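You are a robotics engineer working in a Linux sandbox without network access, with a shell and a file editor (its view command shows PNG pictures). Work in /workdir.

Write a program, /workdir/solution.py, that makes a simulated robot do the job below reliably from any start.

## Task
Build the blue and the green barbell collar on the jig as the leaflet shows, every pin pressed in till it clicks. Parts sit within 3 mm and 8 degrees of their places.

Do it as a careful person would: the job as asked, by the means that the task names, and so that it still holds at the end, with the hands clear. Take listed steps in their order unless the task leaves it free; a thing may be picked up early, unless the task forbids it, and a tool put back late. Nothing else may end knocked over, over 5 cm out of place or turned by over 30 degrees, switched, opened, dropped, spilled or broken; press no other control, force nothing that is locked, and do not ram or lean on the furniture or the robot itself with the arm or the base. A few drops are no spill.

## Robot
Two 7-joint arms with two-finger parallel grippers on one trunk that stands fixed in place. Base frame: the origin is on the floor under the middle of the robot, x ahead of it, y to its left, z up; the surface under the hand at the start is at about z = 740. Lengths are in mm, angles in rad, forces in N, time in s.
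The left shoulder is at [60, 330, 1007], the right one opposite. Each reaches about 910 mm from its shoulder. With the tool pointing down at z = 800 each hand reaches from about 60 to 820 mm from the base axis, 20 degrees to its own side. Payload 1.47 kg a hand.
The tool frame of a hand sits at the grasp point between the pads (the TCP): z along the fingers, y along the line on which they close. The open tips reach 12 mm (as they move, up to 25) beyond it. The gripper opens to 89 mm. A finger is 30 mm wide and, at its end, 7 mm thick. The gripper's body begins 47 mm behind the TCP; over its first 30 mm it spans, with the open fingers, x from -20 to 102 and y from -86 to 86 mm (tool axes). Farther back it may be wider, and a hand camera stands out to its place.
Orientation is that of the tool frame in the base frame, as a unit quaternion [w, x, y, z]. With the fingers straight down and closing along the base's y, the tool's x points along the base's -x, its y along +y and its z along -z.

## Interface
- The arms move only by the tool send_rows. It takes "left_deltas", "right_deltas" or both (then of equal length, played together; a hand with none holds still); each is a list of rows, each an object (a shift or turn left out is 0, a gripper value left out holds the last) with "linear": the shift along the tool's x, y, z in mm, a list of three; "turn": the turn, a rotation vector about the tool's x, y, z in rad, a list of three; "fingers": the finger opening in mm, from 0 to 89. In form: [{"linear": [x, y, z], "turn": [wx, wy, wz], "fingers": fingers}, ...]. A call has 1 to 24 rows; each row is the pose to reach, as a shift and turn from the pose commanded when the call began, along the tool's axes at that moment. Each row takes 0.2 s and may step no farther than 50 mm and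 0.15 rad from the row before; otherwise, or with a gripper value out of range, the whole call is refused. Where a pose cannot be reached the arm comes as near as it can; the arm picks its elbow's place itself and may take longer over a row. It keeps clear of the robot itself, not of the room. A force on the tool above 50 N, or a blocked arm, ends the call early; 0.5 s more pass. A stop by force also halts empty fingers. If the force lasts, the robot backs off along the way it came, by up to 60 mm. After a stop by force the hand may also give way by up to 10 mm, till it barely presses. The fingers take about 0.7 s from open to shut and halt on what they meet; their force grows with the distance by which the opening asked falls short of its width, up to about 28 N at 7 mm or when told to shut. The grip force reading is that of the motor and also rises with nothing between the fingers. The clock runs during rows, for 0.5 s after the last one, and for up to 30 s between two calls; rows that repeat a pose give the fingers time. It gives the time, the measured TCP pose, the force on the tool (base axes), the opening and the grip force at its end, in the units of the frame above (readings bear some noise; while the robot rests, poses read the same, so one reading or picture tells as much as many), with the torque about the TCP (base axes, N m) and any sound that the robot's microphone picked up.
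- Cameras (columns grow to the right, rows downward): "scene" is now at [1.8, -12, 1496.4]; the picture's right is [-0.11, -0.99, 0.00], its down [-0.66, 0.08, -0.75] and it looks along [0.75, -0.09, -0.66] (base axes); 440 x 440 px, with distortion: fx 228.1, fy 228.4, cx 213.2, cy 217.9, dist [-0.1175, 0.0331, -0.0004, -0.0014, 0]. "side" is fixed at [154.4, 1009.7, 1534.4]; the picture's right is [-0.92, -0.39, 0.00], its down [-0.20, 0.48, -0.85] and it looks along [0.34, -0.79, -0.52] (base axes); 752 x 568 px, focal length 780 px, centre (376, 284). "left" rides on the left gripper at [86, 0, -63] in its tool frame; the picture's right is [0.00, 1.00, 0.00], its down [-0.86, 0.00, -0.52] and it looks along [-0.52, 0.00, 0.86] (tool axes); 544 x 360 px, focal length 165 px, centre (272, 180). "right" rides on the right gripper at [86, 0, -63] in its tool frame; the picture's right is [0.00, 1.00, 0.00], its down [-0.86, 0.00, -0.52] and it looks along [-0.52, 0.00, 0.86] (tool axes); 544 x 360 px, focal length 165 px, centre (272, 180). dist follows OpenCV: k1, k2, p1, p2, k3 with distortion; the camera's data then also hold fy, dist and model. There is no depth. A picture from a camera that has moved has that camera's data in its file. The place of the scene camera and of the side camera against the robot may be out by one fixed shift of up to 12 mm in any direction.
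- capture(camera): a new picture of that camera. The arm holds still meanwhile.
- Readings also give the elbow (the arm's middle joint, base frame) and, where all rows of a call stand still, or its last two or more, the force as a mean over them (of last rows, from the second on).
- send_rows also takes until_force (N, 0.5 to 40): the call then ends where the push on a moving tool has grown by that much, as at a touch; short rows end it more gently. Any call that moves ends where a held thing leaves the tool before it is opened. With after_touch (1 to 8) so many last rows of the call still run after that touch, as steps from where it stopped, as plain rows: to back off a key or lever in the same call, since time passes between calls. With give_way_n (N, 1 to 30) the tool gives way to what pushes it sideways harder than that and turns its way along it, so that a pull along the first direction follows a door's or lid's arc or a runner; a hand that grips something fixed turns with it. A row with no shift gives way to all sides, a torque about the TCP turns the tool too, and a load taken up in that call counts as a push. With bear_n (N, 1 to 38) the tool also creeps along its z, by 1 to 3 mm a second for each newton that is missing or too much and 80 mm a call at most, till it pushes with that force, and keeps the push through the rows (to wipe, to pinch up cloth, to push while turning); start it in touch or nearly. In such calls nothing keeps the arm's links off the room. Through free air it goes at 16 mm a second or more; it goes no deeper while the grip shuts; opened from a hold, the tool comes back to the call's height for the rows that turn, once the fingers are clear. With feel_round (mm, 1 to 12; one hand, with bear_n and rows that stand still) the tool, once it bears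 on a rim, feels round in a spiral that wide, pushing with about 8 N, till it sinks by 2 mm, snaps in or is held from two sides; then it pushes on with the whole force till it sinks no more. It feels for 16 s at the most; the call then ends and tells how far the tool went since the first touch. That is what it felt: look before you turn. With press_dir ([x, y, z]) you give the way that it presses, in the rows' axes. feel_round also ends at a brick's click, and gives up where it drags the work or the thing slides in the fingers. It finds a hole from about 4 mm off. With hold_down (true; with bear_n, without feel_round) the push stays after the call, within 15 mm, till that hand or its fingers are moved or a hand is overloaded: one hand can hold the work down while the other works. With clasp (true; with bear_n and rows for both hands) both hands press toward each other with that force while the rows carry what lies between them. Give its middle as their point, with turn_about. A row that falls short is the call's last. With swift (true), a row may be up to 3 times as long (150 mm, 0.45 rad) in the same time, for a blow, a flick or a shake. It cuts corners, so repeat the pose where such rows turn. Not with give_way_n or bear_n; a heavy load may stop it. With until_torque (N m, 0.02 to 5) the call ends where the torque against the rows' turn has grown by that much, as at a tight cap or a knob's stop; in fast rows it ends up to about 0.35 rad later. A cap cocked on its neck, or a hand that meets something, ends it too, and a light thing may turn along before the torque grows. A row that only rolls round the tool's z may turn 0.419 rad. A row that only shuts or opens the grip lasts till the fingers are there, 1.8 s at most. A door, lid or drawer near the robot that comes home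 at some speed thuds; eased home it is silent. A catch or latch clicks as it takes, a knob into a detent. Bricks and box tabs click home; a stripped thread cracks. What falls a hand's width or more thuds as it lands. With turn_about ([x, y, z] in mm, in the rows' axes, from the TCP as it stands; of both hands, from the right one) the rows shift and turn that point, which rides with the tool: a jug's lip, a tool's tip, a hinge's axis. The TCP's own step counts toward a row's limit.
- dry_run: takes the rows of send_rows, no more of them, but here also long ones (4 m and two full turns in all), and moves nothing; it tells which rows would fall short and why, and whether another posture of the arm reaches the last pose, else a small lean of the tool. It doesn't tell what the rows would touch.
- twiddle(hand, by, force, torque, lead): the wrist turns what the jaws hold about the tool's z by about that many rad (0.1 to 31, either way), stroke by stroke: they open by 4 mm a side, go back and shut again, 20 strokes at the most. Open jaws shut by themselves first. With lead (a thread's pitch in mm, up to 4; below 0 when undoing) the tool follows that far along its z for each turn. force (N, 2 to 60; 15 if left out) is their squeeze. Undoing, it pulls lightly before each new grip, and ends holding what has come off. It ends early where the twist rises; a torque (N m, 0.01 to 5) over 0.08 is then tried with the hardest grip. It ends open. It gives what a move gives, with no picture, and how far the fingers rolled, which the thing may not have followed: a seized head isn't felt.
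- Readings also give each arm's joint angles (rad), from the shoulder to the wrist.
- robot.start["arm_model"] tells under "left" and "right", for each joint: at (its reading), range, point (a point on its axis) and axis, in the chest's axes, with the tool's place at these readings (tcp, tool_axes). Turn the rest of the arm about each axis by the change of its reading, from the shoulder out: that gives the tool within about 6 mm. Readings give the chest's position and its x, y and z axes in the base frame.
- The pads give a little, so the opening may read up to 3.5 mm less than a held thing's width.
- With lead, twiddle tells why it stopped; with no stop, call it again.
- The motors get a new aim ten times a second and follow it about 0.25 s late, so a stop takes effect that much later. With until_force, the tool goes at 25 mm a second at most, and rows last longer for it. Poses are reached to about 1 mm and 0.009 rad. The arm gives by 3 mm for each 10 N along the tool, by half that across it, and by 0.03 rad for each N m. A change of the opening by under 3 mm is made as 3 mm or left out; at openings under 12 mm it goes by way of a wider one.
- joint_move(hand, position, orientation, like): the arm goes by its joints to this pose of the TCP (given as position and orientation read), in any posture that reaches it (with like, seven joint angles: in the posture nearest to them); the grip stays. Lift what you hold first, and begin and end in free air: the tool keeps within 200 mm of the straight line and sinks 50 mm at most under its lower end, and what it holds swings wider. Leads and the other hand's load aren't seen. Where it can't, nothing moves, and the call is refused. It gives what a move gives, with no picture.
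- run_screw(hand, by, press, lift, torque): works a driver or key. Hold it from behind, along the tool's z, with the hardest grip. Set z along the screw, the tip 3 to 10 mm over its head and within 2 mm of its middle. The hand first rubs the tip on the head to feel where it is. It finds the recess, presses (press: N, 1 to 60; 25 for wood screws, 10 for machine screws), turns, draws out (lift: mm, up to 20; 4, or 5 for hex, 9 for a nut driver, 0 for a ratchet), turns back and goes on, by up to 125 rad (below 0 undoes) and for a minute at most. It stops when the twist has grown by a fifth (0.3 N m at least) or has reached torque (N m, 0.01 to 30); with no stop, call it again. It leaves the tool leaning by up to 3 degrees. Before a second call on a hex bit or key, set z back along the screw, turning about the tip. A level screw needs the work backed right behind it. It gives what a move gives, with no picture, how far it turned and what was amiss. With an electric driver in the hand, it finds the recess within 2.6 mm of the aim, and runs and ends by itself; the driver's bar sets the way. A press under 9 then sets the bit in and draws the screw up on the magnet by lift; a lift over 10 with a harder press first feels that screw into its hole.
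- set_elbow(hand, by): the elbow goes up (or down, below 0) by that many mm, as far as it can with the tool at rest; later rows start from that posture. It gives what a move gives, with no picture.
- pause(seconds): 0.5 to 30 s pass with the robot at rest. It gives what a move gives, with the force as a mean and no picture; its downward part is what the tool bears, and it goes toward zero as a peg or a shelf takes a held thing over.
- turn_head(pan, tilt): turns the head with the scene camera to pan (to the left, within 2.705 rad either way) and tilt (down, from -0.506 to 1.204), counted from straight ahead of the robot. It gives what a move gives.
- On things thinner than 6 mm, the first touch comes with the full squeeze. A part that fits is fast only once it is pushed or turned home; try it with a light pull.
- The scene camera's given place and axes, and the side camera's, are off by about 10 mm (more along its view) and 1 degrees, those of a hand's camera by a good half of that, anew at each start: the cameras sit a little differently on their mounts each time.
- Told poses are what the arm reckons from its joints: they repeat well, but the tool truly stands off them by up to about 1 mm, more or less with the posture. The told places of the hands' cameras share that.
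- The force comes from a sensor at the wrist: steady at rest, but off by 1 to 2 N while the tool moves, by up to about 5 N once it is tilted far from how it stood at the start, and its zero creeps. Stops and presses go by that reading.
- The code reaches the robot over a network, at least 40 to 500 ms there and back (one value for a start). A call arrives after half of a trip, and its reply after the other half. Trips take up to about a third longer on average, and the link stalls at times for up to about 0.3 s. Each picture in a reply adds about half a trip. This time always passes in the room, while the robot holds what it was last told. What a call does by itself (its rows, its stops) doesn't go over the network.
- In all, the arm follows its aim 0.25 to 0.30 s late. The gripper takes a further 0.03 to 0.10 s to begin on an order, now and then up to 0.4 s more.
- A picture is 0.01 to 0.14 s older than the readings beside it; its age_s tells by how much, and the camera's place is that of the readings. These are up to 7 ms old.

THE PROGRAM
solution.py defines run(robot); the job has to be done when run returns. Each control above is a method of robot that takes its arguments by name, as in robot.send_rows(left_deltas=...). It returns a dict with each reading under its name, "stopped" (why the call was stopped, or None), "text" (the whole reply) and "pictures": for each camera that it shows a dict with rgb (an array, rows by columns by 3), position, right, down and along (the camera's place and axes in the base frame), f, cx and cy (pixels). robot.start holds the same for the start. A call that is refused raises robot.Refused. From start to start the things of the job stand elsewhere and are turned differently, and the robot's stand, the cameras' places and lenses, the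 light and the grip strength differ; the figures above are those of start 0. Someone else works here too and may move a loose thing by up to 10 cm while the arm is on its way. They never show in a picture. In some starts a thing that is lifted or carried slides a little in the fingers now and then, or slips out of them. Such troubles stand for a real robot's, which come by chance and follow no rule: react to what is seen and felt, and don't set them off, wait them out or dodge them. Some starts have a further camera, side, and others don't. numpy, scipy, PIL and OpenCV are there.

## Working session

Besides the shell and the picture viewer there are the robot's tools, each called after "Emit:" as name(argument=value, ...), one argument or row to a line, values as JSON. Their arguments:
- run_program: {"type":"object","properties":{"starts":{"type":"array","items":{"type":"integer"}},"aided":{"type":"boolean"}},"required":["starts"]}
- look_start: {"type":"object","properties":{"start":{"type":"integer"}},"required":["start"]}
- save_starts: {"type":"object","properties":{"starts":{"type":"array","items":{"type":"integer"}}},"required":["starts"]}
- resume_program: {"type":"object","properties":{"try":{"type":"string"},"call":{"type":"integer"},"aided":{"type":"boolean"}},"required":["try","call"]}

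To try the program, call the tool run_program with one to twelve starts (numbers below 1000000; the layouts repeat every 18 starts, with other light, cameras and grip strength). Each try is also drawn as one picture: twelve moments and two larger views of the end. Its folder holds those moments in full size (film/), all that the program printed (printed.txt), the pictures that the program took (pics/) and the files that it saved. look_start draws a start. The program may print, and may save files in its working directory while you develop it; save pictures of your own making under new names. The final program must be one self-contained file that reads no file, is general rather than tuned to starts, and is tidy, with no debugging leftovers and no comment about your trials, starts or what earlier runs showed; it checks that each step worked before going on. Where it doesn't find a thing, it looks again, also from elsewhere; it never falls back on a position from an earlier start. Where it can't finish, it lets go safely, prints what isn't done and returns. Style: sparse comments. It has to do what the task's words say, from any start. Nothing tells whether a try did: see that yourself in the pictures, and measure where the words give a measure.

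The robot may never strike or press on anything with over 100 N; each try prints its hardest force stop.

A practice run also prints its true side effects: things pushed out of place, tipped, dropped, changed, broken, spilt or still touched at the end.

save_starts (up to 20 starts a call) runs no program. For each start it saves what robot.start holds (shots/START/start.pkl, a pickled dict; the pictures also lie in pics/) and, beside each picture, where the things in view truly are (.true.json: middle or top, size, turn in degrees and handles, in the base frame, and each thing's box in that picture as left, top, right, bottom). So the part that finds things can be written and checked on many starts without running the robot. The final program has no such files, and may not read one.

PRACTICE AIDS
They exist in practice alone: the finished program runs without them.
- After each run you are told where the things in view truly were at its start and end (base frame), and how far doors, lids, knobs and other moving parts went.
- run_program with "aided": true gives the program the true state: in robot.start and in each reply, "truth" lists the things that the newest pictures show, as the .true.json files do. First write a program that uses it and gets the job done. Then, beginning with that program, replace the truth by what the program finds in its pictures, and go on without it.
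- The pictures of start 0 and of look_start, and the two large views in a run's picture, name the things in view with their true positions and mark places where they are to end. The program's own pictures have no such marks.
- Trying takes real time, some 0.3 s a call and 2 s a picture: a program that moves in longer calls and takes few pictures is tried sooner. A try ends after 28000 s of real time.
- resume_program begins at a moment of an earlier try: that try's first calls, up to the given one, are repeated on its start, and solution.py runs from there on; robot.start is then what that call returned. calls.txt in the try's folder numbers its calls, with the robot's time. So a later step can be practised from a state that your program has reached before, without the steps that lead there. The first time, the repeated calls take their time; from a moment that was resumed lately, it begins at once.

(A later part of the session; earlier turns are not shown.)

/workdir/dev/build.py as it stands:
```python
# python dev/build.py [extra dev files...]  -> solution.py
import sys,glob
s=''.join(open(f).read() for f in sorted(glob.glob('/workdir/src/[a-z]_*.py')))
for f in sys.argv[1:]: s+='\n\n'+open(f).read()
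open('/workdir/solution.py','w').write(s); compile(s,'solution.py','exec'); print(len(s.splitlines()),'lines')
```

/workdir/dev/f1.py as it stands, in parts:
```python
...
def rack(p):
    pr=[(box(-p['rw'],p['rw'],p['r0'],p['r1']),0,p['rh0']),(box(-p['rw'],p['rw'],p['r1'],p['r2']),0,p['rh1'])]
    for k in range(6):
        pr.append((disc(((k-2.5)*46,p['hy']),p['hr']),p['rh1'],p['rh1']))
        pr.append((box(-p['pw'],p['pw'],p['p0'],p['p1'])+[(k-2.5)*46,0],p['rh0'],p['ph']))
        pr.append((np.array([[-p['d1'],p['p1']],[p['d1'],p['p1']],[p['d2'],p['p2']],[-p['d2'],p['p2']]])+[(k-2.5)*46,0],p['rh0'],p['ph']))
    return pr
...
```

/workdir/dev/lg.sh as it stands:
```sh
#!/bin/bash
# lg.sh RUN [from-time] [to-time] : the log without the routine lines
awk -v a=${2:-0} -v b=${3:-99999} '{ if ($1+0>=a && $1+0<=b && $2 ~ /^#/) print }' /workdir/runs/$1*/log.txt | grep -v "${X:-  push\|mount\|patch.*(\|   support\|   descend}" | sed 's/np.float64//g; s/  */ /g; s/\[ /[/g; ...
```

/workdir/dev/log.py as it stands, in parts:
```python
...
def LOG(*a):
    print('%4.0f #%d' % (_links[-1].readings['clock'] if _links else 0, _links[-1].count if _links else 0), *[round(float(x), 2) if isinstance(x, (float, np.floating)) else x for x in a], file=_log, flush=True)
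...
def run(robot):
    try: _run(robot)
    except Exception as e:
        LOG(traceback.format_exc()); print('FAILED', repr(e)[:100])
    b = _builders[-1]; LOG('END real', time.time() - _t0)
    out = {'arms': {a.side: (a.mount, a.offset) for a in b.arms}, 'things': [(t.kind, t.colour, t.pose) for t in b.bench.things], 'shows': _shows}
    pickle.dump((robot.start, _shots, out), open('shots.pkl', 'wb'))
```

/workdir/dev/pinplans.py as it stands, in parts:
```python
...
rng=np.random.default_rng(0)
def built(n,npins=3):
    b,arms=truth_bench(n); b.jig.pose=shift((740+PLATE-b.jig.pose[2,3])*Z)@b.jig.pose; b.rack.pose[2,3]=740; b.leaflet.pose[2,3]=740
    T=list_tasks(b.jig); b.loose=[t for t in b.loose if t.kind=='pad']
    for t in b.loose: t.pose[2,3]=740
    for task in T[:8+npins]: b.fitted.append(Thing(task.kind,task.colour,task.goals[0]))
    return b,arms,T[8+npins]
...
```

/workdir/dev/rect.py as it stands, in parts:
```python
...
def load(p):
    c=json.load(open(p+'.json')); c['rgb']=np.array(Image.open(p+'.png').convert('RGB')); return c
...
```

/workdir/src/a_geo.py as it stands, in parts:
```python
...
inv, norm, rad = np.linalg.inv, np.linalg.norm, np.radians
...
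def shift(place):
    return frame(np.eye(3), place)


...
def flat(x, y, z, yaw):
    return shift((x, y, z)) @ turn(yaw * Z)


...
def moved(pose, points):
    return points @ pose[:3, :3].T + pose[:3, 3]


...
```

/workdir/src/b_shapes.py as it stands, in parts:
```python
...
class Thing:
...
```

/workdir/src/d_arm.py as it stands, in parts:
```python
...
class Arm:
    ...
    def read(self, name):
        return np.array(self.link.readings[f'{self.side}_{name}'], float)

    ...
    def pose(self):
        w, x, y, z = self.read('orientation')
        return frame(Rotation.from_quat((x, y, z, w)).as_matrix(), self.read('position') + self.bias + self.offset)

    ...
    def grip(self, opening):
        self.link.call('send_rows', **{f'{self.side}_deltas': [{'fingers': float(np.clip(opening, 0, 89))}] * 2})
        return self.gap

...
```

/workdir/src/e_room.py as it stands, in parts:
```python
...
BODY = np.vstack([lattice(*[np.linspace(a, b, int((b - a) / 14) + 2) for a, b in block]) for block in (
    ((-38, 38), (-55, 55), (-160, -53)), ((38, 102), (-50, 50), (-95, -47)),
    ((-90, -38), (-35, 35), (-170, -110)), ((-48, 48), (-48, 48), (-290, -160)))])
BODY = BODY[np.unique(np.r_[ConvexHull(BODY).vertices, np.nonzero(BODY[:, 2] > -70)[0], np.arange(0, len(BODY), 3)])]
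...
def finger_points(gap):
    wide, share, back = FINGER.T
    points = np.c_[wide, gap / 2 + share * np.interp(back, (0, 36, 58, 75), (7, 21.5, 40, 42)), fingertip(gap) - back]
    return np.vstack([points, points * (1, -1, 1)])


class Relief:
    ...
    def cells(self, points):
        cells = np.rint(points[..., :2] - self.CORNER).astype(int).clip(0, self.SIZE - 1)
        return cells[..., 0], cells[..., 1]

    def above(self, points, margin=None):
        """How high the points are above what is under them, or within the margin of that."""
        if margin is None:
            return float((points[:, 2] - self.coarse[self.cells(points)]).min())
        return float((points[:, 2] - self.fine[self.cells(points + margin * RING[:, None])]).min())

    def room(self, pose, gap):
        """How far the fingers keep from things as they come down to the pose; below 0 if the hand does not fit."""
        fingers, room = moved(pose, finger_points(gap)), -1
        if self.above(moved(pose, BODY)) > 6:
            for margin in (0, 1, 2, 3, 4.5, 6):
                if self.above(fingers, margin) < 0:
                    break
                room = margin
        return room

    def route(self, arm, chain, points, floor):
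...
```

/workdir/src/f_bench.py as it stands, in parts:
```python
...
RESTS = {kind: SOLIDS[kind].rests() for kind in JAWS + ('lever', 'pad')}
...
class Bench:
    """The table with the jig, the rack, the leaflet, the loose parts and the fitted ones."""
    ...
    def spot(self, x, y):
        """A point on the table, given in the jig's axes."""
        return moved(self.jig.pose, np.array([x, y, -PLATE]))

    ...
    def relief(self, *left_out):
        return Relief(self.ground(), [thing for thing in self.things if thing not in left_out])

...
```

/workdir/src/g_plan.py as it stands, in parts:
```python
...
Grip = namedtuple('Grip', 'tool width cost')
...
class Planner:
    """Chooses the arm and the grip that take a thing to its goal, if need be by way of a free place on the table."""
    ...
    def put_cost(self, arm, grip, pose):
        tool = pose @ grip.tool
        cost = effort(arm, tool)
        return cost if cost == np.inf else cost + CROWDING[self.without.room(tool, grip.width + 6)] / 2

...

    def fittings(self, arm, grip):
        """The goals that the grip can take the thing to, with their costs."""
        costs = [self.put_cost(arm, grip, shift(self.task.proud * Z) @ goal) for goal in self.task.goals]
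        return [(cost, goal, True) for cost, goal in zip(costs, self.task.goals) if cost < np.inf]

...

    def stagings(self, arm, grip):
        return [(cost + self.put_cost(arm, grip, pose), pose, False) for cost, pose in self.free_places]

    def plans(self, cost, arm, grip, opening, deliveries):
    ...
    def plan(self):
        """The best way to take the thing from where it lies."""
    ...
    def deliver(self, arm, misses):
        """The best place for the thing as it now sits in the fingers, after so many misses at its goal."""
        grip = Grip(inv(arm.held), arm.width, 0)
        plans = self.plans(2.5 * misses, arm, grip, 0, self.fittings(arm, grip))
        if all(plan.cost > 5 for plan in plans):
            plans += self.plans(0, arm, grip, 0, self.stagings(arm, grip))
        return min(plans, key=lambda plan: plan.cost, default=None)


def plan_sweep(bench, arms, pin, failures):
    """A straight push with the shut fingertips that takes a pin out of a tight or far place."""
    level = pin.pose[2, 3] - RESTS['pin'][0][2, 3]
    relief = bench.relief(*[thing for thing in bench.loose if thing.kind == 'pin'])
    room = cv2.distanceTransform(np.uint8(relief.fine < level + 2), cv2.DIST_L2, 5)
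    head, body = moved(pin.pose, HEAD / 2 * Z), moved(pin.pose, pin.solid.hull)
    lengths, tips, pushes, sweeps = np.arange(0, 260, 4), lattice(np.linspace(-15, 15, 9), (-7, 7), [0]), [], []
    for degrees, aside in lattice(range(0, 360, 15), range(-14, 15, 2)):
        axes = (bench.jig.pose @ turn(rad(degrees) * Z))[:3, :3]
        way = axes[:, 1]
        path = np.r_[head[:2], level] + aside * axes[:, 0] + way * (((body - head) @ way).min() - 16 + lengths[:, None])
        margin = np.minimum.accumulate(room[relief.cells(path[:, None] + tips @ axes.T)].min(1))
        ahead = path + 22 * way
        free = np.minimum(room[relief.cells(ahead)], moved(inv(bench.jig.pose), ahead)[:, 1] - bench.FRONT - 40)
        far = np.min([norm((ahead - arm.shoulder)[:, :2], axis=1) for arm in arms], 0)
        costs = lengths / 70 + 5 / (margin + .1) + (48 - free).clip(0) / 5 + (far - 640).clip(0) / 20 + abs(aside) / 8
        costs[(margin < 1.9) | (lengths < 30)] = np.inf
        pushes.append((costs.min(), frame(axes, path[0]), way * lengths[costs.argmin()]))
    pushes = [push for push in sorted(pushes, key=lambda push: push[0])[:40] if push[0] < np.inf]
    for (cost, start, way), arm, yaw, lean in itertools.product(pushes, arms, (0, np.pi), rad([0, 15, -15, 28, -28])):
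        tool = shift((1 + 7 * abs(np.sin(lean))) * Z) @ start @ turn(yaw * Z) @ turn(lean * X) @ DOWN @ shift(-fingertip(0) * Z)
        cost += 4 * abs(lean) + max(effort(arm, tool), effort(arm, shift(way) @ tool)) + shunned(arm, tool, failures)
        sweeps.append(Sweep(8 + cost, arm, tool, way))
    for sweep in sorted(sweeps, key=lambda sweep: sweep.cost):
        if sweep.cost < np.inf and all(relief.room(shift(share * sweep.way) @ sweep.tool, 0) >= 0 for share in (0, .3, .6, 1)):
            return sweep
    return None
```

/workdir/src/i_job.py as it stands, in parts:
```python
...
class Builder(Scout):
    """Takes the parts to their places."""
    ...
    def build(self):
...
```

```bash
cd /workdir; dev/lg.sh 014_start15 500 | tail -70; tail -20 runs/014_start15/log.txt | cut -c1-200
```

```text
 502 #361 relocate lever 0.88 342 [380. 356. 749.4] S19
 512 #369 grip lever gap 9.1 width 9.1 miss [-0.2 -0.3 -0.4] [0.3 -0.4 0.4]
 513 #370 deliver 0.85 True
 519 #375 inspect lever anchor 0.76 1434 [0.1 0.2 -0.] held 0.88 325 1 [-0.2 -0. 0.6] [-0. 1.3 0.2] S20
 531 #385 seat -1.13 [0.6 0.1 -1.1] [0.1 -0.2 0.9]
 536 #389 placed 0.79 349 0.97 [-0.3 -0.7 0.3] [-0.7 -0. -0.1] S21
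 544 #394 dry 13 [-0.4 -0.5 -0.3 2.4 -0.2 1.3 -2.2] right hand would fall short: row 11, 12 (row 11: joint 7 at its end (1 is at the shoulder); short by 4.0 mm and 0.262 
 544 #396 PLAN lever of the green collar right 3.63 True opening 25.1 lean 0.0 0.0
 552 #400 relocate lever 0.9 296 [382.7 -341. 749.4] S22
 564 #410 grip lever gap 9.1 width 9.1 miss [-0.7 -0.6 -0.2] [0.6 0.7 -0.7]
 565 #411 deliver 1.75 True
 572 #416 inspect lever anchor 0.80 1666 [0.3 0.2 -0.1] held 0.89 72 1 [-0.2 -0.1 0.] [0. 0.4 0.5] S23
 584 #426 seat -0.2 [-0.1 -0.4 -0.2] [-0.1 0.3 0.]
 589 #430 placed 0.86 247 0.57 [0.2 -0.2 0.2] [-0.2 0.4 0.4] S24
 663 #497 patch blue [556.6 57.4 754.7] None
 663 #497 glints [(0.79, ([389., -223.])), (0.78, ([325., 19.])), (0.78, ([319., -155.])), (0.77, ([493., 199.])), (0.75, ([431., 263.])), (0.75, ([463., -87.])), (0.6, (
 687 #509 pin [389.1 -223. 743.7] [(0.91), (0.78), (0.6)] [387.2 -224.6 745.2] S25
 687 #511 PLAN pin of the blue lever right 1.35 True opening 27.8 lean 28.0 56.0
 694 #516 relocate pin 0.54 111 [387.2 -222.5 745.2] S26
 704 #524 grip pin gap 11.9 width 11.8 miss [0.5 0. -0.1] [0.4 -0.2 1.7]
 705 #525 deliver 0.85 True
 711 #530 base ((0.8053097345132744), 226) [-0.4 -0.7 0.2] [-0. 0.8 -0.1]
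 711 #530 inspect pin anchor 0.78 1402 [0.5 -0. 0.3] held 0.66 41 5 [-4.6 0. 3.8] [0. 0.2 0.] S27
 715 #532 probe [0. 0.] 16.93 [-0.6 -0.2 16.9] [-0.1 0.3 2.7]
 720 #536 started ((0.6086956521739131), 69) S28
 727 #543 touch [0. 0. 19.8]
 743 #556 > heard: snap
 745 #559 pressed 1.33 1 S29
 757 #567 pin [325.1 19. 743.7] [(0.99), (0.79), (0.56)] [329.6 20.3 745.2] S30
 765 #573 PLAN pin of the blue catch jaw left 0.85 True opening 27.8 lean 24.0 60.0
 771 #577 relocate pin 0.54 130 [328.5 19.5 745.2] S31
 782 #586 grip pin gap 11.9 width 11.8 miss [-0.3 -0. -1.5] [0.3 -0.1 0.4]
 783 #587 deliver 1.75 True
 789 #592 base ((0.746268656716418), 201) [0.2 -0.1 0.3] [0. -0.1 0.1]
 789 #592 inspect pin anchor 0.82 1030 [-0.5 -0.7 0.3] held 0.77 61 1 [-0.2 0.1 0.1] [0. -0.1 0.] S32
 796 #597 probe [0. 0.] 20.81 [0.3 -0.1 20.8] [-0.1 0. -0.3]
 800 #601 started ((0.8152996133750593), 71) S33
 808 #608 touch [-0.2 0.2 19.]
 826 #622 > heard: snap
 828 #625 pressed -0.82 1 S34
 846 #636 pin [319.1 -155. 743.7] [(0.82), (0.84), (0.72)] [324. -155.8 745.2] S35
 854 #641 dry 8 [-0.4 -0.5 -0.3 2.4 -0.2 1.3 -2.2] left hand would fall short: row 6, 7, 8 (row 6: the arm would meet the other arm; short by 50.0 mm and 0.14 rad; no cle
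 854 #643 PLAN pin of the blue lever jaw left 4.68 True opening 27.8 lean 32.0 52.0
 862 #647 relocate pin 0.58 112 [322.5 -155.1 745.2] S36
 874 #657 grip pin gap 11.5 width 11.8 miss [-0.7 -0.1 -1.4] [-0.2 0.4 -0.5]
 875 #658 Traceback (most recent call last):
 875 #658 END real 908.77
 872 #655    descend [-1.  -0.6 -2.7]
 874 #657 grip pin gap 11.5 width 11.8 miss [-0.7 -0.1 -1.4] [-0.2  0.4 -0.5]
 875 #658 Traceback (most recent call last):
  File "solution.py", line 1834, in run
    try: _run(robot)
         ~~~~^^^^^^^
  File "solution.py", line 1803, in run
    Builder(robot).build()
    ~~~~~~~~~~~~~~~~~~~~^^
  File "solution.py", line 1796, in build
    self.carry_out(task)
    ~~~~~~~~~~~~~~^^^^^^
  File "solution.py", line 1780, in carry_out
    self.deliver(carrier[0], task)
    ~~~~~~~~~~~~^^^^^^^^^^^^^^^^^^
  File "solution.py", line 1757, in deliver
    raise Deadlock('there is no place for its part')
<run_path>.Deadlock: there is no place for its part

 875 #658 END real 908.77
```

```bash
cd /workdir && dev/lg.sh 014_start4 640 | tail -75; cat dev/lib.py
```

```text
 692 #498 pin [399.2 -355.6 744.2] [(1.03), (0.84), (0.8)] [401.5 -353.2 745.7] S24
 692 #498 pin [415.2 -331.6 744.2] [(0.89), (0.92), (0.64)] [401.9 -354.1 745.7] S25
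 692 #500 PLAN pin of the blue lever right 3.45 True opening 27.8 lean 24.0 60.0
 702 #505 relocate pin 0.68 125 [401.5 -353.1 745.7] S26
 714 #514 grip pin gap 11.6 width 11.8 miss [-0.2 0.1 -1.5] [-0.2 -1.1 -0.6]
 715 #515 deliver 3.5 True
 724 #521 base ((0.826271186440678), 236) [-0.6 -0.4 1.] [-0.4 0.5 0.8]
 724 #521 inspect pin anchor 0.81 1157 [0.8 0.2 0.6] held 0.83 60 1 [-0.2 0.2 -0.1] [-0. -0.4 0.] S27
 731 #526 probe [0. 0.] 21.56 [-0.4 -0.2 21.6] [-0.4 -2.4 -1.1]
 736 #530 started ((0.36619718309859156), 71) S28
 743 #536 touch [-0.6 0.3 18.8]
 761 #550 > heard: snap
 763 #553 pressed -1.52 1 S29
 775 #561 pin [391.2 -435.6 744.2] [(0.83), (0.79), (0.75)] [389.9 -439.5 745.7] S30
 775 #561 SWEEP right 9.2 [-8.2 30.9 0.]
 795 #576 swept 32.0 -0.34 S31
 808 #586 pin [390.3 -416.3 740.9] [(0.86), (0.86), (0.74)] [379.5 -413.4 745.7] S32
 808 #588 PLAN pin of the blue catch jaw right 6.34 False opening 27.8 lean 24.0 24.0
 815 #593 relocate pin 0.86 129 [378.8 -414.9 745.7] S33
 815 #593 SETBACK the fingers have no room
 817 #594 SWEEP right 9.7 [-0.1 -32. 0.]
 836 #608 swept 32.0 17.4 S34
 849 #618 pin [388.4 -421.7 740.8] [(0.88), (0.87), (0.72)] [379.7 -419.6 745.7] S35
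 849 #618 SWEEP right 9.89 [27.7 16. 0.]
 868 #630 swept 32.0 0.12 S36
 879 #640 pin [398.6 -416.8 741.2] [(1.07), (0.96), (0.74)] [382.8 -407.9 745.7] S37
 879 #640 SWEEP right 9.64 [-16. 27.7 0.]
 900 #655 swept 32.0 -0.33 S38
 913 #666 pin [377. -383.3 740.1] [(1.08), (0.96), (0.36)] [369.4 -403.8 745.7] S39
 913 #668 PLAN pin of the blue catch jaw right 1.73 True opening 27.8 lean 47.0 37.0
 922 #673 relocate pin 0.74 152 [368.9 -403.1 745.7] S40
 934 #682 grip pin gap 11.6 width 11.8 miss [-0.1 0. -2.] [0. 0.9 1.]
 935 #683 deliver 0.85 True
 935 #684 dry 16 [0.8 0.2 -0.6 2.5 -0.7 1. 2.6] right hand would fall short: row 10, 11, 12, 13, 14 (row 10: joint 7 at its end (1 is at the shoulder); short by 8.0 mm an
 954 #693 base ((0.8495934959349594), 246) [-0.1 -0.3 0.6] [0.2 0.1 -0.5]
 954 #693 inspect pin anchor 0.73 976 [0.5 0.1 0.3] held 0.78 107 1 [-0. 0.1 0.5] [-0.1 0.1 0.1] S41
 961 #698 probe [0. 0.] 19.47 [-0.3 -0.2 19.5] [-1.3 -2. -0.1]
 965 #702 started ((0.6263793939635867), 105) S42
 972 #708 touch [-0. 1.2 17.4]
 989 #721 > heard: snap
 992 #724 pressed -0.87 1 S43
1011 #736 pin [363.2 134.4 744.2] [(0.98), (0.97), (0.69)] [362.7 138.4 745.7] S44
1011 #738 PLAN pin of the blue lever jaw left 5.4 True opening 27.8 lean 32.0 52.0
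1022 #744 relocate pin 0.51 146 [361.6 137.1 745.7] S45
1030 #750 grip pin gap 11.6 width 11.8 miss [-0.2 0. -0.3] [0.7 0.4 0.4]
1031 #751 deliver 3.5 True
1038 #756 base ((0.7638888888888888), 216) [0.6 -0.2 0.7] [-0.1 0.1 -0.2]
1038 #756 inspect pin anchor 0.70 1087 [0.2 -0.7 0.8] held 0.73 107 1 [0.2 0.1 0.3] [-0.2 0.1 0.2] S46
1045 #761 probe [0. 0.] 19.68 [-0.3 0. 19.7] [0.3 0.3 -0.8]
1050 #765 started ((0.6501441970467567), 108) S47
1056 #771 touch [0.7 -0.6 19.2]
1075 #785 > heard: snap
1077 #788 pressed -0.41 1 S48
1097 #800 pin [369.2 -259.6 744.2] [(1.03), (0.81), (0.76)] [366.1 -253.9 745.7] S49
1097 #800 pin [357.2 -233.6 744.2] [(1.05), (0.86), (0.55)] [367. -253.6 745.7] S50
1097 #802 PLAN pin of the green lever right 1.11 True opening 27.8 lean 47.0 37.0
1107 #807 relocate pin 0.59 151 [365.4 -254.5 745.7] S51
1118 #816 grip pin gap 12.0 width 11.8 miss [-0.5 0.7 -0.9] [0.8 -0.8 -2.6]
1119 #817 deliver 0.0 True
1119 #818 dry 13 [-0. 0.2 -0.2 2.5 0.8 1.1 -2.7] right hand would fall short: row 9, 10, 11 (row 9: joint 7 at its end (1 is at the shoulder); short by 3.0 mm and 0.768 r
1126 #823 dry 11 [-0.4 -0.5 -0.3 2.4 -0.2 1.3 -2.2] right hand would fall short: row 8, 9 (row 8: joint 7 at its end (1 is at the shoulder); short by 4.0 mm and 0.244 rad
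1126 #823 deliver 0.11 True
1132 #827 base ((0.9448275862068966), 290) [-0.3 -0.5 0.6] [0.2 0.1 -0.]
1132 #827 inspect pin anchor 0.87 931 [0.4 -0.4 0.3] held 0.68 109 1 [-0.1 -0.1 0.4] [-0. 0.1 0.1] S52
1136 #829 probe [0. 0.] 15.39 [-0.1 -0.1 15.4] [-0.1 -1.3 3.5]
1141 #833 started ((0.6155274121128783), 98) S53
1148 #839 touch [-0.5 -0.3 13.6]
1158 #847 > heard: snap
1160 #850 pressed 0.29 1 S54
1170 #858 pin [669.2 34.4 744.2] [(1.01), (0.75), (0.74)] [668.8 33.2 745.7] S55
1180 #863 PLAN pin of the green catch jaw left 8.35 False opening 19.8 lean 30.0 30.0
1188 #867 relocate pin 0.86 148 [668.6 33.2 745.7] S56
1199 #876 grip pin gap 12.0 width 11.8 miss [0.8 0.1 -1.2] [0.8 0.2 1.]
1200 #877 Traceback (most recent call last):
1200 #877 END real 1300.41
# offline access to the program's parts
import sys,pickle,glob,time,os
sys.path.insert(0,'/workdir/dev')
from rect import sheet,en
for _f in sorted(glob.glob('/workdir/src/[a-z]_*.py')): exec(compile(open(_f).read(),_f,'exec'))
np.set_printoptions(suppress=True,linewidth=200,precision=2)
class FakeRobot:
    def __init__(s,start): s.start=start
def start_of(n): return pickle.load(open(f'/workdir/shots/{n}/start.pkl','rb'))
def truth_of(n):
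    import json
    out={}
    for f in glob.glob(f'/workdir/shots/{n}/pics/*.true.json'):
        for t in json.load(open(f))['things']: out[(t['name'],tuple(t['centre']))]=t
    return list(out.values())
def overlay(v,things,k=3,crop=None,mask=False,scene=None,at=None):
    im=cv2.resize(en(v.image),None,fx=k,fy=k,interpolation=cv2.INTER_CUBIC); al=[]
    if mask:
        for c in cv2.findContours(cv2.resize(v.gripper_mask(),None,fx=k,fy=k,interpolation=cv2.INTER_NEAREST),cv2.RETR_LIST,cv2.CHAIN_APPROX_NONE)[0]: cv2.polylines(im,[c],True,(0,255,255),1)
    for t in things:
        P,uv,n=v.trace(t,things if scene is None else scene,2)
        if len(P)==0: continue
        d,w=v.find_steps(uv,n,2)
        for p,dd,ww in zip(uv,d,w):
            a=(p+.5)*k-.5; al.append(a)
            cv2.circle(im,tuple(np.round(a*8).astype(int)),7,(255,255,0) if ww>0 and abs(dd)<.7 else (255,0,0),-1,cv2.LINE_AA,3)
    if crop:
        c=(np.mean(al,0) if at is None and al else v.project(np.array(at if at is not None else things[0].middle,float))*k).astype(int); x=int(np.clip(c[0]-crop//2,0,im.shape[1]-crop)); y=int(np.clip(c[1]-crop//2,0,im.shape[0]-crop)); im=im[y:y+crop,x:x+crop]
    return im
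def load_cal(n):
    d,m,J,R=pickle.load(open('/workdir/dev/cal.pkl','rb'))[n]
    st,shots=pickle.load(open(d+'/shots.pkl','rb')); L=Link(FakeRobot(st)); arms={h:Arm(L,h) for h in ('left','right')}
    for h in arms: arms[h].mount=m[h]
    V=[]
    for tag,h,pic,gap in shots: v=View(arms[h],pic,gap); v.tag=tag; V.append(v)
    jig=Thing('jig','',J); rack=Thing('rack','wood',R)
    for h in arms:
        W=[v for v in V if v.arm.side==h]
        def put(x):
            for v in W: v.slip=x.copy()
        adjust(put,[2,2,2],[(v,t) for v in W if v.tag=='cal' for t in (jig,rack)],[jig,rack],(4,2))
    V0=[View(arms[h],st['pictures'][h],89) for h in arms]
    return st,arms,V,V0,jig,rack
def plane(v,T,x0,x1,y0,y1,s):
    g=lattice(np.arange(y1,y0,-1/s),np.arange(x0,x1,1/s),[0])[:,[1,0,2]]; n=len(np.arange(y1,y0,-1/s))
    return en(cv2.remap(v.image,np.float32(v.project(moved(T,g))).reshape(n,-1,2),None,cv2.INTER_CUBIC))

def LOG(*a): print(*[round(float(x),2) if isinstance(x,(float,np.floating)) else x for x in a])
OFF={'hinge jaw':(0,25.5),'catch jaw':(-23.7,-12.7),'lever jaw':(23.7,-12.7),'lever':(-18,-36),'pin':(0,0)}
def bench_of(n):
    if n in (0,):
        st,shots,out=pickle.load(open(f'/workdir/runs/008_start{n}/shots.pkl','rb')); L=Link(FakeRobot(st)); arms={h:Arm(L,h) for h in ('left','right')}
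        V=[View(arms[h],p,g) for h,p,g in shots]
        for h in arms:
            arms[h].mount=out[h]['mount']; arms[h].offset=(out['left']['jig']-out[h]['jig'])[:3,3]
        b=Bench(out['left']['jig']); b.rack.pose=out['left']['rack']; return b,V
    st,arms,V,V0,jig,rack=load_cal(n); b=Bench(jig.pose); b.rack.pose=rack.pose
    return b,V0+V

def full_bench(n):
    b,V=bench_of(n); lp,ps=pickle.load(open('/workdir/dev/parts.pkl','rb'))[n]
    b.leaflet=Thing('leaflet','',lp); b.loose=[Thing(*p) for p in ps]+[Thing('pad','black',b.rack.pose@shift(((k-2.5)*PITCH,-.6,0))) for k in range(6)]
    return b,V
def load_run(d):
    st,shots,out=pickle.load(open(d+'/shots.pkl','rb')); L=Link(FakeRobot(st)); arms={h:Arm(L,h) for h in ('left','right')}
    for h in arms: arms[h].mount,arms[h].offset=out['arms'][h]
    class Lazy(dict):
        def __missing__(s,k): h,p,g=shots[k]; s[k]=View(arms[h],p,g); return s[k]
    T=[Thing(*t) for t in out['things']]; b=Bench(T[0].pose); b.rack=T[1]; b.leaflet=T[2]; b.loose=T[3:]
    return b,Lazy(),out
```

```bash
cd /workdir && ls shots/4/pics && python -c "
import cv2,glob,numpy as np
ims=[]
for n in range(18):
    f=glob.glob(f'shots/{n}/pics/*scene.png')[0]; im=cv2.imread(f)[120:440]; cv2.putText(im,str(n),(5,20),0,.7,(255,0,255),2); ims.append(cv2.resize(im,None,fx=.75,fy=.75))
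ims+= [0*ims[0]]*2
cv2.imwrite('v/a.png',np.vstack([np.hstack(ims[i:i+5]) for i in range(0,20,5)]))"
```

```text
000_left.json
000_left.png
000_left.true.json
000_right.json
000_right.png
000_right.true.json
000_scene.json
000_scene.png
000_scene.true.json
000_side.json
000_side.png
000_side.true.json
```

View /workdir/v/a.png

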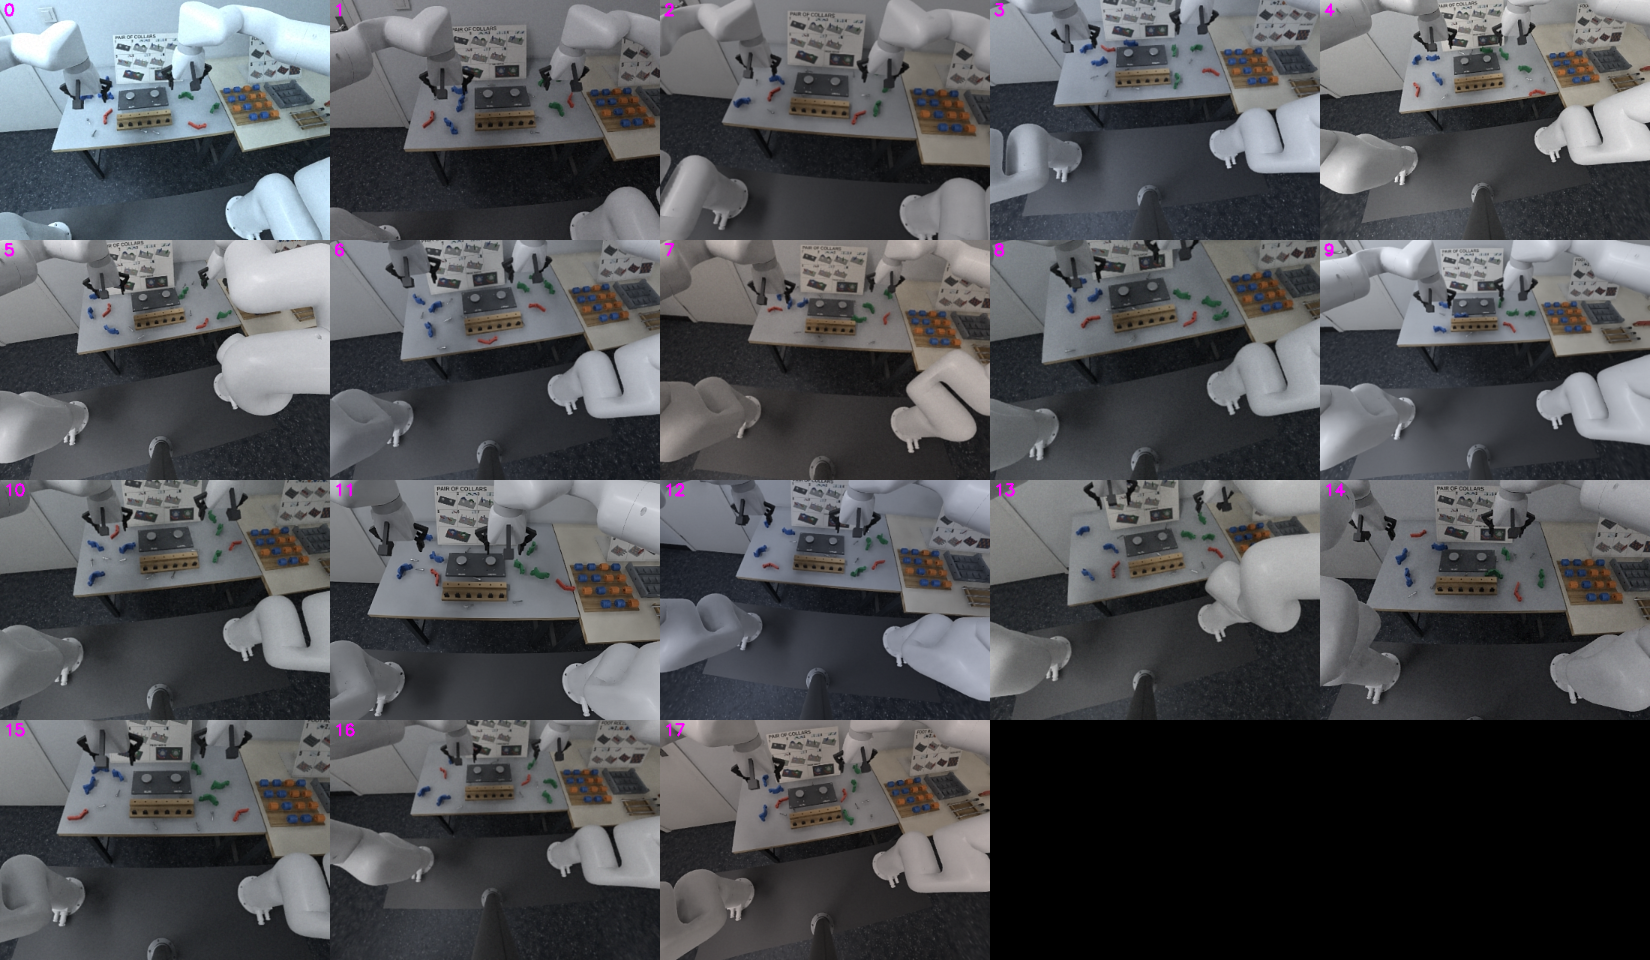

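```bash
cd /workdir && cat dev/x1.py; tail -3 runs/014_start4/calls.txt | cut -c1-200; head -5 runs/014_start4/calls.txt | cut -c1-200; ls runs/014_start4 | head; du -sh runs; df -h /workdir | tail -1
```

```text
import numpy as np
from scipy.spatial.transform import Rotation as Rot
np.set_printoptions(suppress=True, linewidth=200, precision=2)
def run(robot):
    f=open('log.txt','w'); r=robot.start; h='right'
    def R(r): q=r[h+'_orientation']; return Rot.from_quat([*q[1:],q[0]]).as_matrix()
    p0=np.array(r[h+'_position']); R0=R(r); print(r[h+'_joint angles'],r[h+'_force'],p0,R0,file=f)
    for k in range(12):
        if k%2==0: robot.capture(camera=h)
        d=np.array([0,0,-1.5])
        r=robot.send_rows(**{h+'_deltas':[{'linear':(R0.T@d).tolist()}]*3})
        print(k,np.array(r[h+'_position'])-p0,np.array(r[h+'_force']),np.array(r[h+'_wrist_torque']),r[h+'_finger_gap'],r.get('heard'),r['stopped'],file=f)
875 1197.8 s send_rows
876 1199.1 s send_rows
877 1200.2 s send_rows
1 3.0 s joint_move
2 5.0 s joint_move
3 5.3 s dry_run
4 9.6 s send_rows
5 11.7 s send_rows
calls.txt
film
film.png
log.txt
pics
printed.txt
shots.pkl
solution.py
1.1G	runs
/dev/vda        252G  2.6G   79G   4% /
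```

```bash
cd /workdir && cat >> dev/log.py <<'EOF'
def _plain(t): return t and (t.kind, t.colour, t.pose.copy())
def _state(b):
    n = b.bench; r = {k: v for k, v in b.link.readings.items() if k != 'pictures'}; s = {k: v for k, v in _starts[0].items() if k != 'pictures'}
    return dict(start=s, readings=r, count=b.link.count, arms=[(a.mount, a.offset, a.bias, a.skews) for a in b.arms], jig=n.jig.pose, rack=n.rack.pose, leaflet=_plain(n.leaflet),
                loose=[_plain(t) for t in n.loose], hints=n.hints, tasks=[(_plain(t.thing), t.done) for t in b.tasks])
_starts = []; _co = Builder.carry_out; _states = {}
def _carry(self, task):
    if not _starts: _starts.append(self.link.robot.start)
    k = self.tasks.index(task); _states[k] = pickle.dumps(_state(self)); pickle.dump(_states, open('states.pkl', 'wb')); LOG('TASK', k, task.name)
    return _co(self, task)
Builder.carry_out = _carry
EOF
cat > dev/resume.py <<'EOF'
_path, _k = open('/workdir/dev/resume.txt').read().split(); _k = int(_k)
_st = pickle.loads(pickle.load(open(_path + '/states.pkl', 'rb'))[_k])
class _Robot:
    def __init__(s, robot): s.robot, s.start = robot, _st['start']
    def __getattr__(s, name): return getattr(s.robot, name)
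def _prepare(self):
    _starts.append(_st['start']); self.link.readings, self.link.count = _st['readings'], _st['count']; _shots.extend([None, None])
    for a, v in zip(self.arms, _st['arms']): a.mount, a.offset, a.bias, a.skews = v
    b = self.bench = Bench(_st['jig']); b.rack.pose = _st['rack']; b.leaflet = _st['leaflet'] and Thing(*_st['leaflet']); b.loose = [Thing(*t) for t in _st['loose']]; b.hints = _st['hints']
_lt = list_tasks
def list_tasks(jig):
    tasks = _lt(jig)
    for t, (thing, done) in zip(tasks, _st['tasks']):
        t.thing, t.done = thing and Thing(*thing), done
        if thing: _builders[-1].bench.fitted.append(t.thing)
    return tasks
_se = Builder.search
def _search(self, task, round_):
    if not (self.link.count == _st['count'] and _k >= 8 and task is self.tasks[8]): _se(self, task, round_)
_co2 = Builder.carry_out
def _carry2(self, task):
    if not task.done: _co2(self, task)
Builder.prepare, Builder.search, Builder.carry_out = _prepare, _search, _carry2
_run2 = run
def run(robot): _run2(_Robot(robot))
EOF
cat > dev/res.sh <<'EOF'
#!/bin/bash
# res.sh RUN k : build a program that resumes at task k of that run; prints the call
cd /workdir; d=$(ls -d /workdir/runs/$1* | head -1); echo "$d $2" > dev/resume.txt; python dev/build.py dev/log.py dev/resume.py $3; basename $d; grep "TASK $2 " $d/log.txt | head -1
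EOF
chmod +x dev/res.sh
python - <<'EOF'
import re
def sub(f,a,b,n=1):
    s=open(f).read(); assert s.count(a)>=1,(f,a); open(f,'w').write(s.replace(a,b,n))
sub('src/e_room.py','''        fingers, room = moved(pose, finger_points(gap)), -1
        if self.above(moved(pose, BODY)) > 6:
            for margin in (0, 1, 2, 3, 4.5, 6):
                if self.above(fingers, margin) < 0:
                    break
                room = margin
        return room
''','''        body, fingers, room = moved(pose, BODY), moved(pose, finger_points(gap)), -1
        for margin in (0, 1, 2, 3, 4.5, 6):
            if self.above(fingers, margin) < 0:
                break
            room = margin
        if room < 0 or self.above(body) > 6:
            return room
        return 0 if self.above(body, 4) > 3 else -1
''')
sub('src/g_plan.py','''        grip = Grip(inv(arm.held), arm.width, 0)
        plans = self.plans(2.5 * misses, arm, grip, 0, self.fittings(arm, grip))
        if all(plan.cost > 5 for plan in plans):
            plans += self.plans(0, arm, grip, 0, self.stagings(arm, grip))
''','''        grip = Grip(inv(arm.held), arm.width, 0)
        plans = self.plans(2.5 * misses, arm, grip, 0, self.fittings(arm, grip, 3))
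        if all(plan.cost > 5 for plan in plans):
            plans += self.plans(0, arm, grip, 0, self.stagings(arm, grip, 10))
''')
sub('src/g_plan.py','''    def fittings(self, arm, grip):
        """The goals that the grip can take the thing to, with their costs."""
        costs = [self.put_cost(arm, grip, shift(self.task.proud * Z) @ goal) for goal in self.task.goals]
''','''    def fittings(self, arm, grip, spare=0):
        """The goals that the grip can take the thing to, but for the spare height, with their costs."""
        costs = [self.put_cost(arm, grip, shift((self.task.proud + spare) * Z) @ goal) for goal in self.task.goals]
''')
sub('src/g_plan.py','''    def stagings(self, arm, grip):
        return [(cost + self.put_cost(arm, grip, pose), pose, False) for cost, pose in self.free_places]
''','''    def stagings(self, arm, grip, spare=0):
        return [(cost + self.put_cost(arm, grip, shift(spare * Z) @ pose), pose, False) for cost, pose in self.free_places]
''')
sub('src/g_plan.py','''        free = np.minimum(room[relief.cells(ahead)], moved(inv(bench.jig.pose), ahead)[:, 1] - bench.FRONT - 40)
''','''        x, y, _ = moved(inv(bench.jig.pose), ahead).T
        free = np.min([room[relief.cells(ahead)], y - bench.FRONT - 40, (bench.SIDES - abs(x)) / 2], 0)
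''')
sub('dev/log.py',"pickle.dump((robot.start, _shots, out)","pickle.dump((_starts[0] if _starts else robot.start, _shots, out)")
EOF
sed -i 's/Planner(b,\s*arms,\s*task,\s*thing)/Planner(b,arms,task,thing,[])/' dev/plans.py dev/pinplans.py; cat dev/plans.py dev/pinplans.py
```

```text
import time; t0=time.time()
exec(open('/workdir/dev/lib.py').read())
print('load',time.time()-t0,{k:len(g) for k,g in GRIPS.items()})
LF=[(50.7,112.8,-3),(-55.7,121.3,0),(0,122,0),(0,122,0),(0,122,0),(-73.6,69.8,-1.3),(-98.5,84.3,2),(0,122,0),(0,125,0),(0,122,0),(12,101,0),(0,122,0),(0,124,0),(0,122,0),(35,121,0),(-60,125,0),(57,125,0),(0,122,0)]
def truth_bench(n):
    st=start_of(n); L=Link(FakeRobot(st)); arms=[Arm(L,h) for h in ('left','right')]
    T=truth_of(n); pads=np.array([t['centre'] for t in T if t['name']=='rubber pad']); J=flat(pads[:,0].mean()+188,pads[:,1].mean(),748.2,-np.pi/2)
    b=Bench(J); b.leaflet=Thing('leaflet','',J@flat(LF[n][0],LF[n][1],-PLATE,rad(LF[n][2]))@b.LEAN)
    b.loose=[Thing('pad','black',b.rack.pose@shift(((k-2.5)*PITCH,-.6,0))) for k in range(6)]
    for t in T:
        k=t['name'].replace('locking ','')
        if k in JAWS+('lever',): b.loose.append(Thing(k,'red' if k=='lever' else 'blue' if t['centre'][1]>J[1,3] else 'green',flat(*t['centre'][:2],740,rad(t.get('yaw',t.get('turn'))))@shift(-np.r_[OFF[k],0])))
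    return b,arms
if __name__=='__main__':
  for n in range(18):
    b,arms=truth_bench(n); out=[]; t0=time.time()
    for task in list_tasks(b.jig):
        if task.kind=='pin': b.fitted.append(Thing('pin','steel',task.goals[0])); continue
        th=min((t for t in b.loose if t.kind==task.kind and t.colour==task.colour),key=lambda t:norm(t.middle-task.goals[0][:3,3])); s=''
        for k in range(3):
            P=Planner(b,arms,task,th); p=P.plan()
            if not p: s+='NONE(%d,%d)'%(len(list(P.picks())),len(P.fittings)); break
            s+='%s%.0f'%(p.arm.side[0].upper() if p.final else p.arm.side[0],p.cost); th.pose=p.goal
            if p.final: break
        th.pose=task.goals[0]; b.loose.remove(th); b.fitted.append(th); out.append(s)
    print(n,' '.join(out),'t%.0f'%(time.time()-t0))
exec(open('/workdir/dev/plans.py').read().split("if __name__")[0])
rng=np.random.default_rng(0)
def built(n,npins=3):
    b,arms=truth_bench(n); b.jig.pose=shift((740+PLATE-b.jig.pose[2,3])*Z)@b.jig.pose; b.rack.pose[2,3]=740; b.leaflet.pose[2,3]=740
    T=list_tasks(b.jig); b.loose=[t for t in b.loose if t.kind=='pad']
    for t in b.loose: t.pose[2,3]=740
    for task in T[:8+npins]: b.fitted.append(Thing(task.kind,task.colour,task.goals[0]))
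    return b,arms,T[8+npins]
for n in range(18):
    b,arms,task=built(n); out=[]; t0=time.time()
    for t in truth_of(n):
        if t['name']!='hinge pin': continue
        for flip in (0,):
            pose=flat(0,0,740,rad(t['yaw']))@RESTS['pin'][0]; c=np.array(t['centre'],float)
            pose=shift((c-moved(pose,-12*Z))*(1,1,0))@pose
            pin=Thing('pin','steel',pose); b.loose.append(pin); P=Planner(b,arms,task,pin); p=P.plan(); sw=plan_sweep(b,arms,pin,[]); b.loose.remove(pin)
            q=moved(inv(b.jig.pose),pin.middle)
            out.append('(%d,%d,%d) %s %s'%(q[0],q[1],t['yaw'],p and '%s%.1f'%(p.arm.side[0].upper() if p.final else p.arm.side[0],p.cost),sw and 'sw%s%d:%.0f'%(sw.arm.side[0],norm(sw.way),sw.cost)))
    print(n,int(b.jig.pose[0,3]),' | '.join(out),'t%.0f'%(time.time()-t0))
```

```bash
cd /workdir && sed -i 's/Planner(b,arms,task,th)/Planner(b,arms,task,th,[])/' dev/plans.py && sed -i 's/Planner(b,arms,task,pin)/Planner(b,arms,task,pin,[])/' dev/pinplans.py && cat > dev/h1.py <<'EOF'
exec(open('/workdir/dev/pinplans.py').read().split("for n in range(18)")[0])
for n in (15,4):
  for npins in range(6):
    b,arms,task=built(n,npins); out=[]; t0=time.time()
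    for k in range(4):
        while True:
            s=b.spot(rng.uniform(-380,380),rng.uniform(-250,60)); x,y,_=moved(inv(b.jig.pose),s)
            if abs(x)>175 or y<-235: break
        pose=flat(*s,rng.uniform(0,6.28))@RESTS['pin'][0]
        pin=Thing('pin','steel',pose); b.loose.append(pin); P=Planner(b,arms,task,pin,[]); p=P.plan(); b.loose.remove(pin)
        if not p: out.append('None'); continue
        a=p.arm; a.width=11.6; a.held=inv(shift((0,0,-1.6))@pose@p.grip.tool)@pose; q=P.deliver(a,0)
        out.append('%s%.1f>%s'%('F' if p.final else 's',p.cost,q and '%s%.1f'%('F' if q.final else 's',q.cost)))
    print(n,npins,out,'t%.0f'%(time.time()-t0))
EOF
python dev/h1.py
```

```text
load 0.9327340126037598 {'hinge jaw': 172, 'catch jaw': 132, 'lever jaw': 162, 'lever': 182, 'pad': 10, 'pin': 48}
15 0 ['s7.6>s5.8', 'F0.8>F0.8', 'F2.1>F0.0', 'F0.8>F0.8'] t9
15 1 ['F1.9>F0.0', 'F0.8>F0.3', 'F1.6>F0.0', 's6.1>s6.1'] t9
15 2 ['F1.4>F0.0', 'F0.8>F1.8', 'F1.3>F0.1', 'F1.9>F0.0'] t7
15 3 ['F1.2>F0.3', 'F0.8>F0.8', 's5.6>s5.3', 'F1.1>F0.8'] t10
15 4 ['F1.6>F0.0', 'F2.5>F0.3', 'F1.0>F0.3', 'F4.4>F0.0'] t7
15 5 ['F3.5>F1.8', 'F0.8>F1.5', 'F0.8>F1.5', 'F1.4>F0.0'] t6
4 0 ['s6.6>s6.0', 'F0.8>F0.8', 'F4.8>F0.0', 'F0.8>F0.8'] t10
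4 1 ['s5.8>s5.8', 'F0.8>F0.3', 'F0.8>F1.8', 'F2.8>F1.8'] t10
4 2 ['F3.5>F0.3', 'F1.1>F0.1', 'F1.6>F0.0', 'F1.6>F0.0'] t6
4 3 ['F0.8>F0.3', 'F2.2>F2.2', 'F0.8>F0.3', 'F0.8>F0.3'] t6
4 4 ['s6.4>s5.9', 'F1.8>F0.3', 'F0.8>F0.3', 'F0.9>F0.3'] t10
4 5 ['F2.1>F0.0', 'F0.9>F0.3', 'F0.8>F1.8', 'F0.8>F1.8'] t6
```

```bash
cd /workdir && python dev/build.py dev/log.py
```

```text
1852 lines
```

Emit:
run_program(
  starts=[15,4],
)

```text
start 15: the program ran to its end; ended at 121 s after 97 calls; force stops 0; side effects: none; picture: runs/015_start15/film.png
truly, at the start (base frame, mm): hinge jaw middle [645.0, 310.0, 760.0], turned -80.0 degrees; catch jaw middle [598.0, 211.0, 760.0], turned 114.0 degrees; lever jaw middle [539.0, 339.0, 760.0], turned -95.0 degrees; locking lever middle [383.0, 360.0, 750.0], turned -42.0 degrees; rubber pad middle [387.0, 112.0, 760.0], turned 0.0 degrees; rubber pad middle [387.0, 66.0, 760.0], turned 0.0 degrees; rubber pad middle [387.0, 20.0, 760.0], turned 0.0 degrees; hinge jaw middle [456.0, -215.0, 760.0], turned -110.0 degrees; catch jaw middle [639.0, -176.0, 760.0], turned 91.0 degrees; lever jaw middle [537.0, -279.0, 760.0], turned -156.0 degrees; locking lever middle [380.0, -345.0, 750.0], turned 144.0 degrees; rubber pad middle [387.0, -26.0, 760.0], turned 0.0 degrees; rubber pad middle [387.0, -72.0, 760.0], turned 0.0 degrees; rubber pad middle [387.0, -118.0, 760.0], turned 0.0 degrees; hinge pin middle [335.0, 26.0, 745.0], turned 24.0 degrees; hinge pin middle [504.0, 198.0, 745.0], turned 57.0 degrees
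truly, at the end (base frame, mm): hinge jaw middle [645.0, 310.0, 760.0], turned -80.0 degrees; catch jaw middle [598.0, 211.0, 760.0], turned 114.0 degrees; lever jaw middle [539.0, 339.0, 760.0], turned -95.0 degrees; locking lever middle [383.0, 360.0, 750.0], turned -42.0 degrees; rubber pad middle [387.0, 112.0, 760.0], turned 0.0 degrees; rubber pad middle [387.0, 66.0, 760.0], turned 0.0 degrees; rubber pad middle [387.0, 20.0, 760.0], turned 0.0 degrees; hinge jaw middle [456.0, -215.0, 760.0], turned -110.0 degrees; catch jaw middle [639.0, -176.0, 760.0], turned 91.0 degrees; lever jaw middle [537.0, -279.0, 760.0], turned -156.0 degrees; locking lever middle [380.0, -345.0, 750.0], turned 144.0 degrees; rubber pad middle [387.0, -26.0, 760.0], turned 0.0 degrees; rubber pad middle [387.0, -72.0, 760.0], turned 0.0 degrees; rubber pad middle [387.0, -118.0, 760.0], turned 0.0 degrees; hinge pin middle [335.0, 26.0, 745.0], turned 24.0 degrees; hinge pin middle [504.0, 198.0, 745.0], turned 57.0 degrees
FAILED OutOfReach('the right arm does not reach there')

start 4: the program ran to its end; ended at 345 s after 246 calls; force stops 0; side effects: none; picture: runs/015_start4/film.png
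truly, at the start (base frame, mm): hinge jaw middle [639.0, 221.0, 760.0], turned 88.0 degrees; catch jaw middle [471.0, 181.0, 760.0], turned -73.0 degrees; lever jaw middle [636.0, 320.0, 760.0], turned 88.0 degrees; locking lever middle [421.0, 305.0, 750.0], turned 35.0 degrees; rubber pad middle [387.0, 62.0, 760.0], turned 0.0 degrees; rubber pad middle [387.0, 16.0, 760.0], turned 0.0 degrees; rubber pad middle [387.0, -30.0, 760.0], turned 0.0 degrees; hinge jaw middle [657.0, -130.0, 760.0], turned 72.0 degrees; catch jaw middle [604.0, -238.0, 760.0], turned -80.0 degrees; lever jaw middle [468.0, -336.0, 760.0], turned 7.0 degrees; locking lever middle [306.0, -357.0, 750.0], turned 105.0 degrees; rubber pad middle [387.0, -76.0, 760.0], turned 0.0 degrees; rubber pad middle [387.0, -122.0, 760.0], turned 0.0 degrees; rubber pad middle [387.0, -168.0, 760.0], turned 0.0 degrees; hinge pin middle [668.0, -35.0, 745.0], turned -31.0 degrees; hinge pin middle [356.0, 144.0, 745.0], turned -165.0 degrees
truly, at the end (base frame, mm): hinge jaw middle [601.0, 17.0, 770.0], turned -90.0 degrees; catch jaw middle [544.0, 165.0, 752.0], turned -99.0 degrees; lever jaw middle [636.0, 320.0, 760.0], turned 88.0 degrees; locking lever middle [421.0, 305.0, 750.0], turned 35.0 degrees; rubber pad middle [387.0, 62.0, 760.0], turned 0.0 degrees; rubber pad middle [387.0, 16.0, 760.0], turned 0.0 degrees; rubber pad middle [387.0, -30.0, 760.0], turned 0.0 degrees; hinge jaw middle [601.0, -122.0, 770.0], turned -90.0 degrees; catch jaw middle [604.0, -238.0, 760.0], turned -80.0 degrees; lever jaw middle [468.0, -336.0, 760.0], turned 7.0 degrees; locking lever middle [306.0, -357.0, 750.0], turned 105.0 degrees; rubber pad middle [387.0, -76.0, 760.0], turned 0.0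 degrees; rubber pad middle [387.0, -122.0, 760.0], turned 0.0 degrees; rubber pad middle [387.0, -168.0, 760.0], turned 0.0 degrees; hinge pin middle [668.0, -35.0, 745.0], turned -31.0 degrees; hinge pin middle [356.0, 144.0, 745.0], turned -165.0 degrees
FAILED Deadlock('no grip reaches its part')
```

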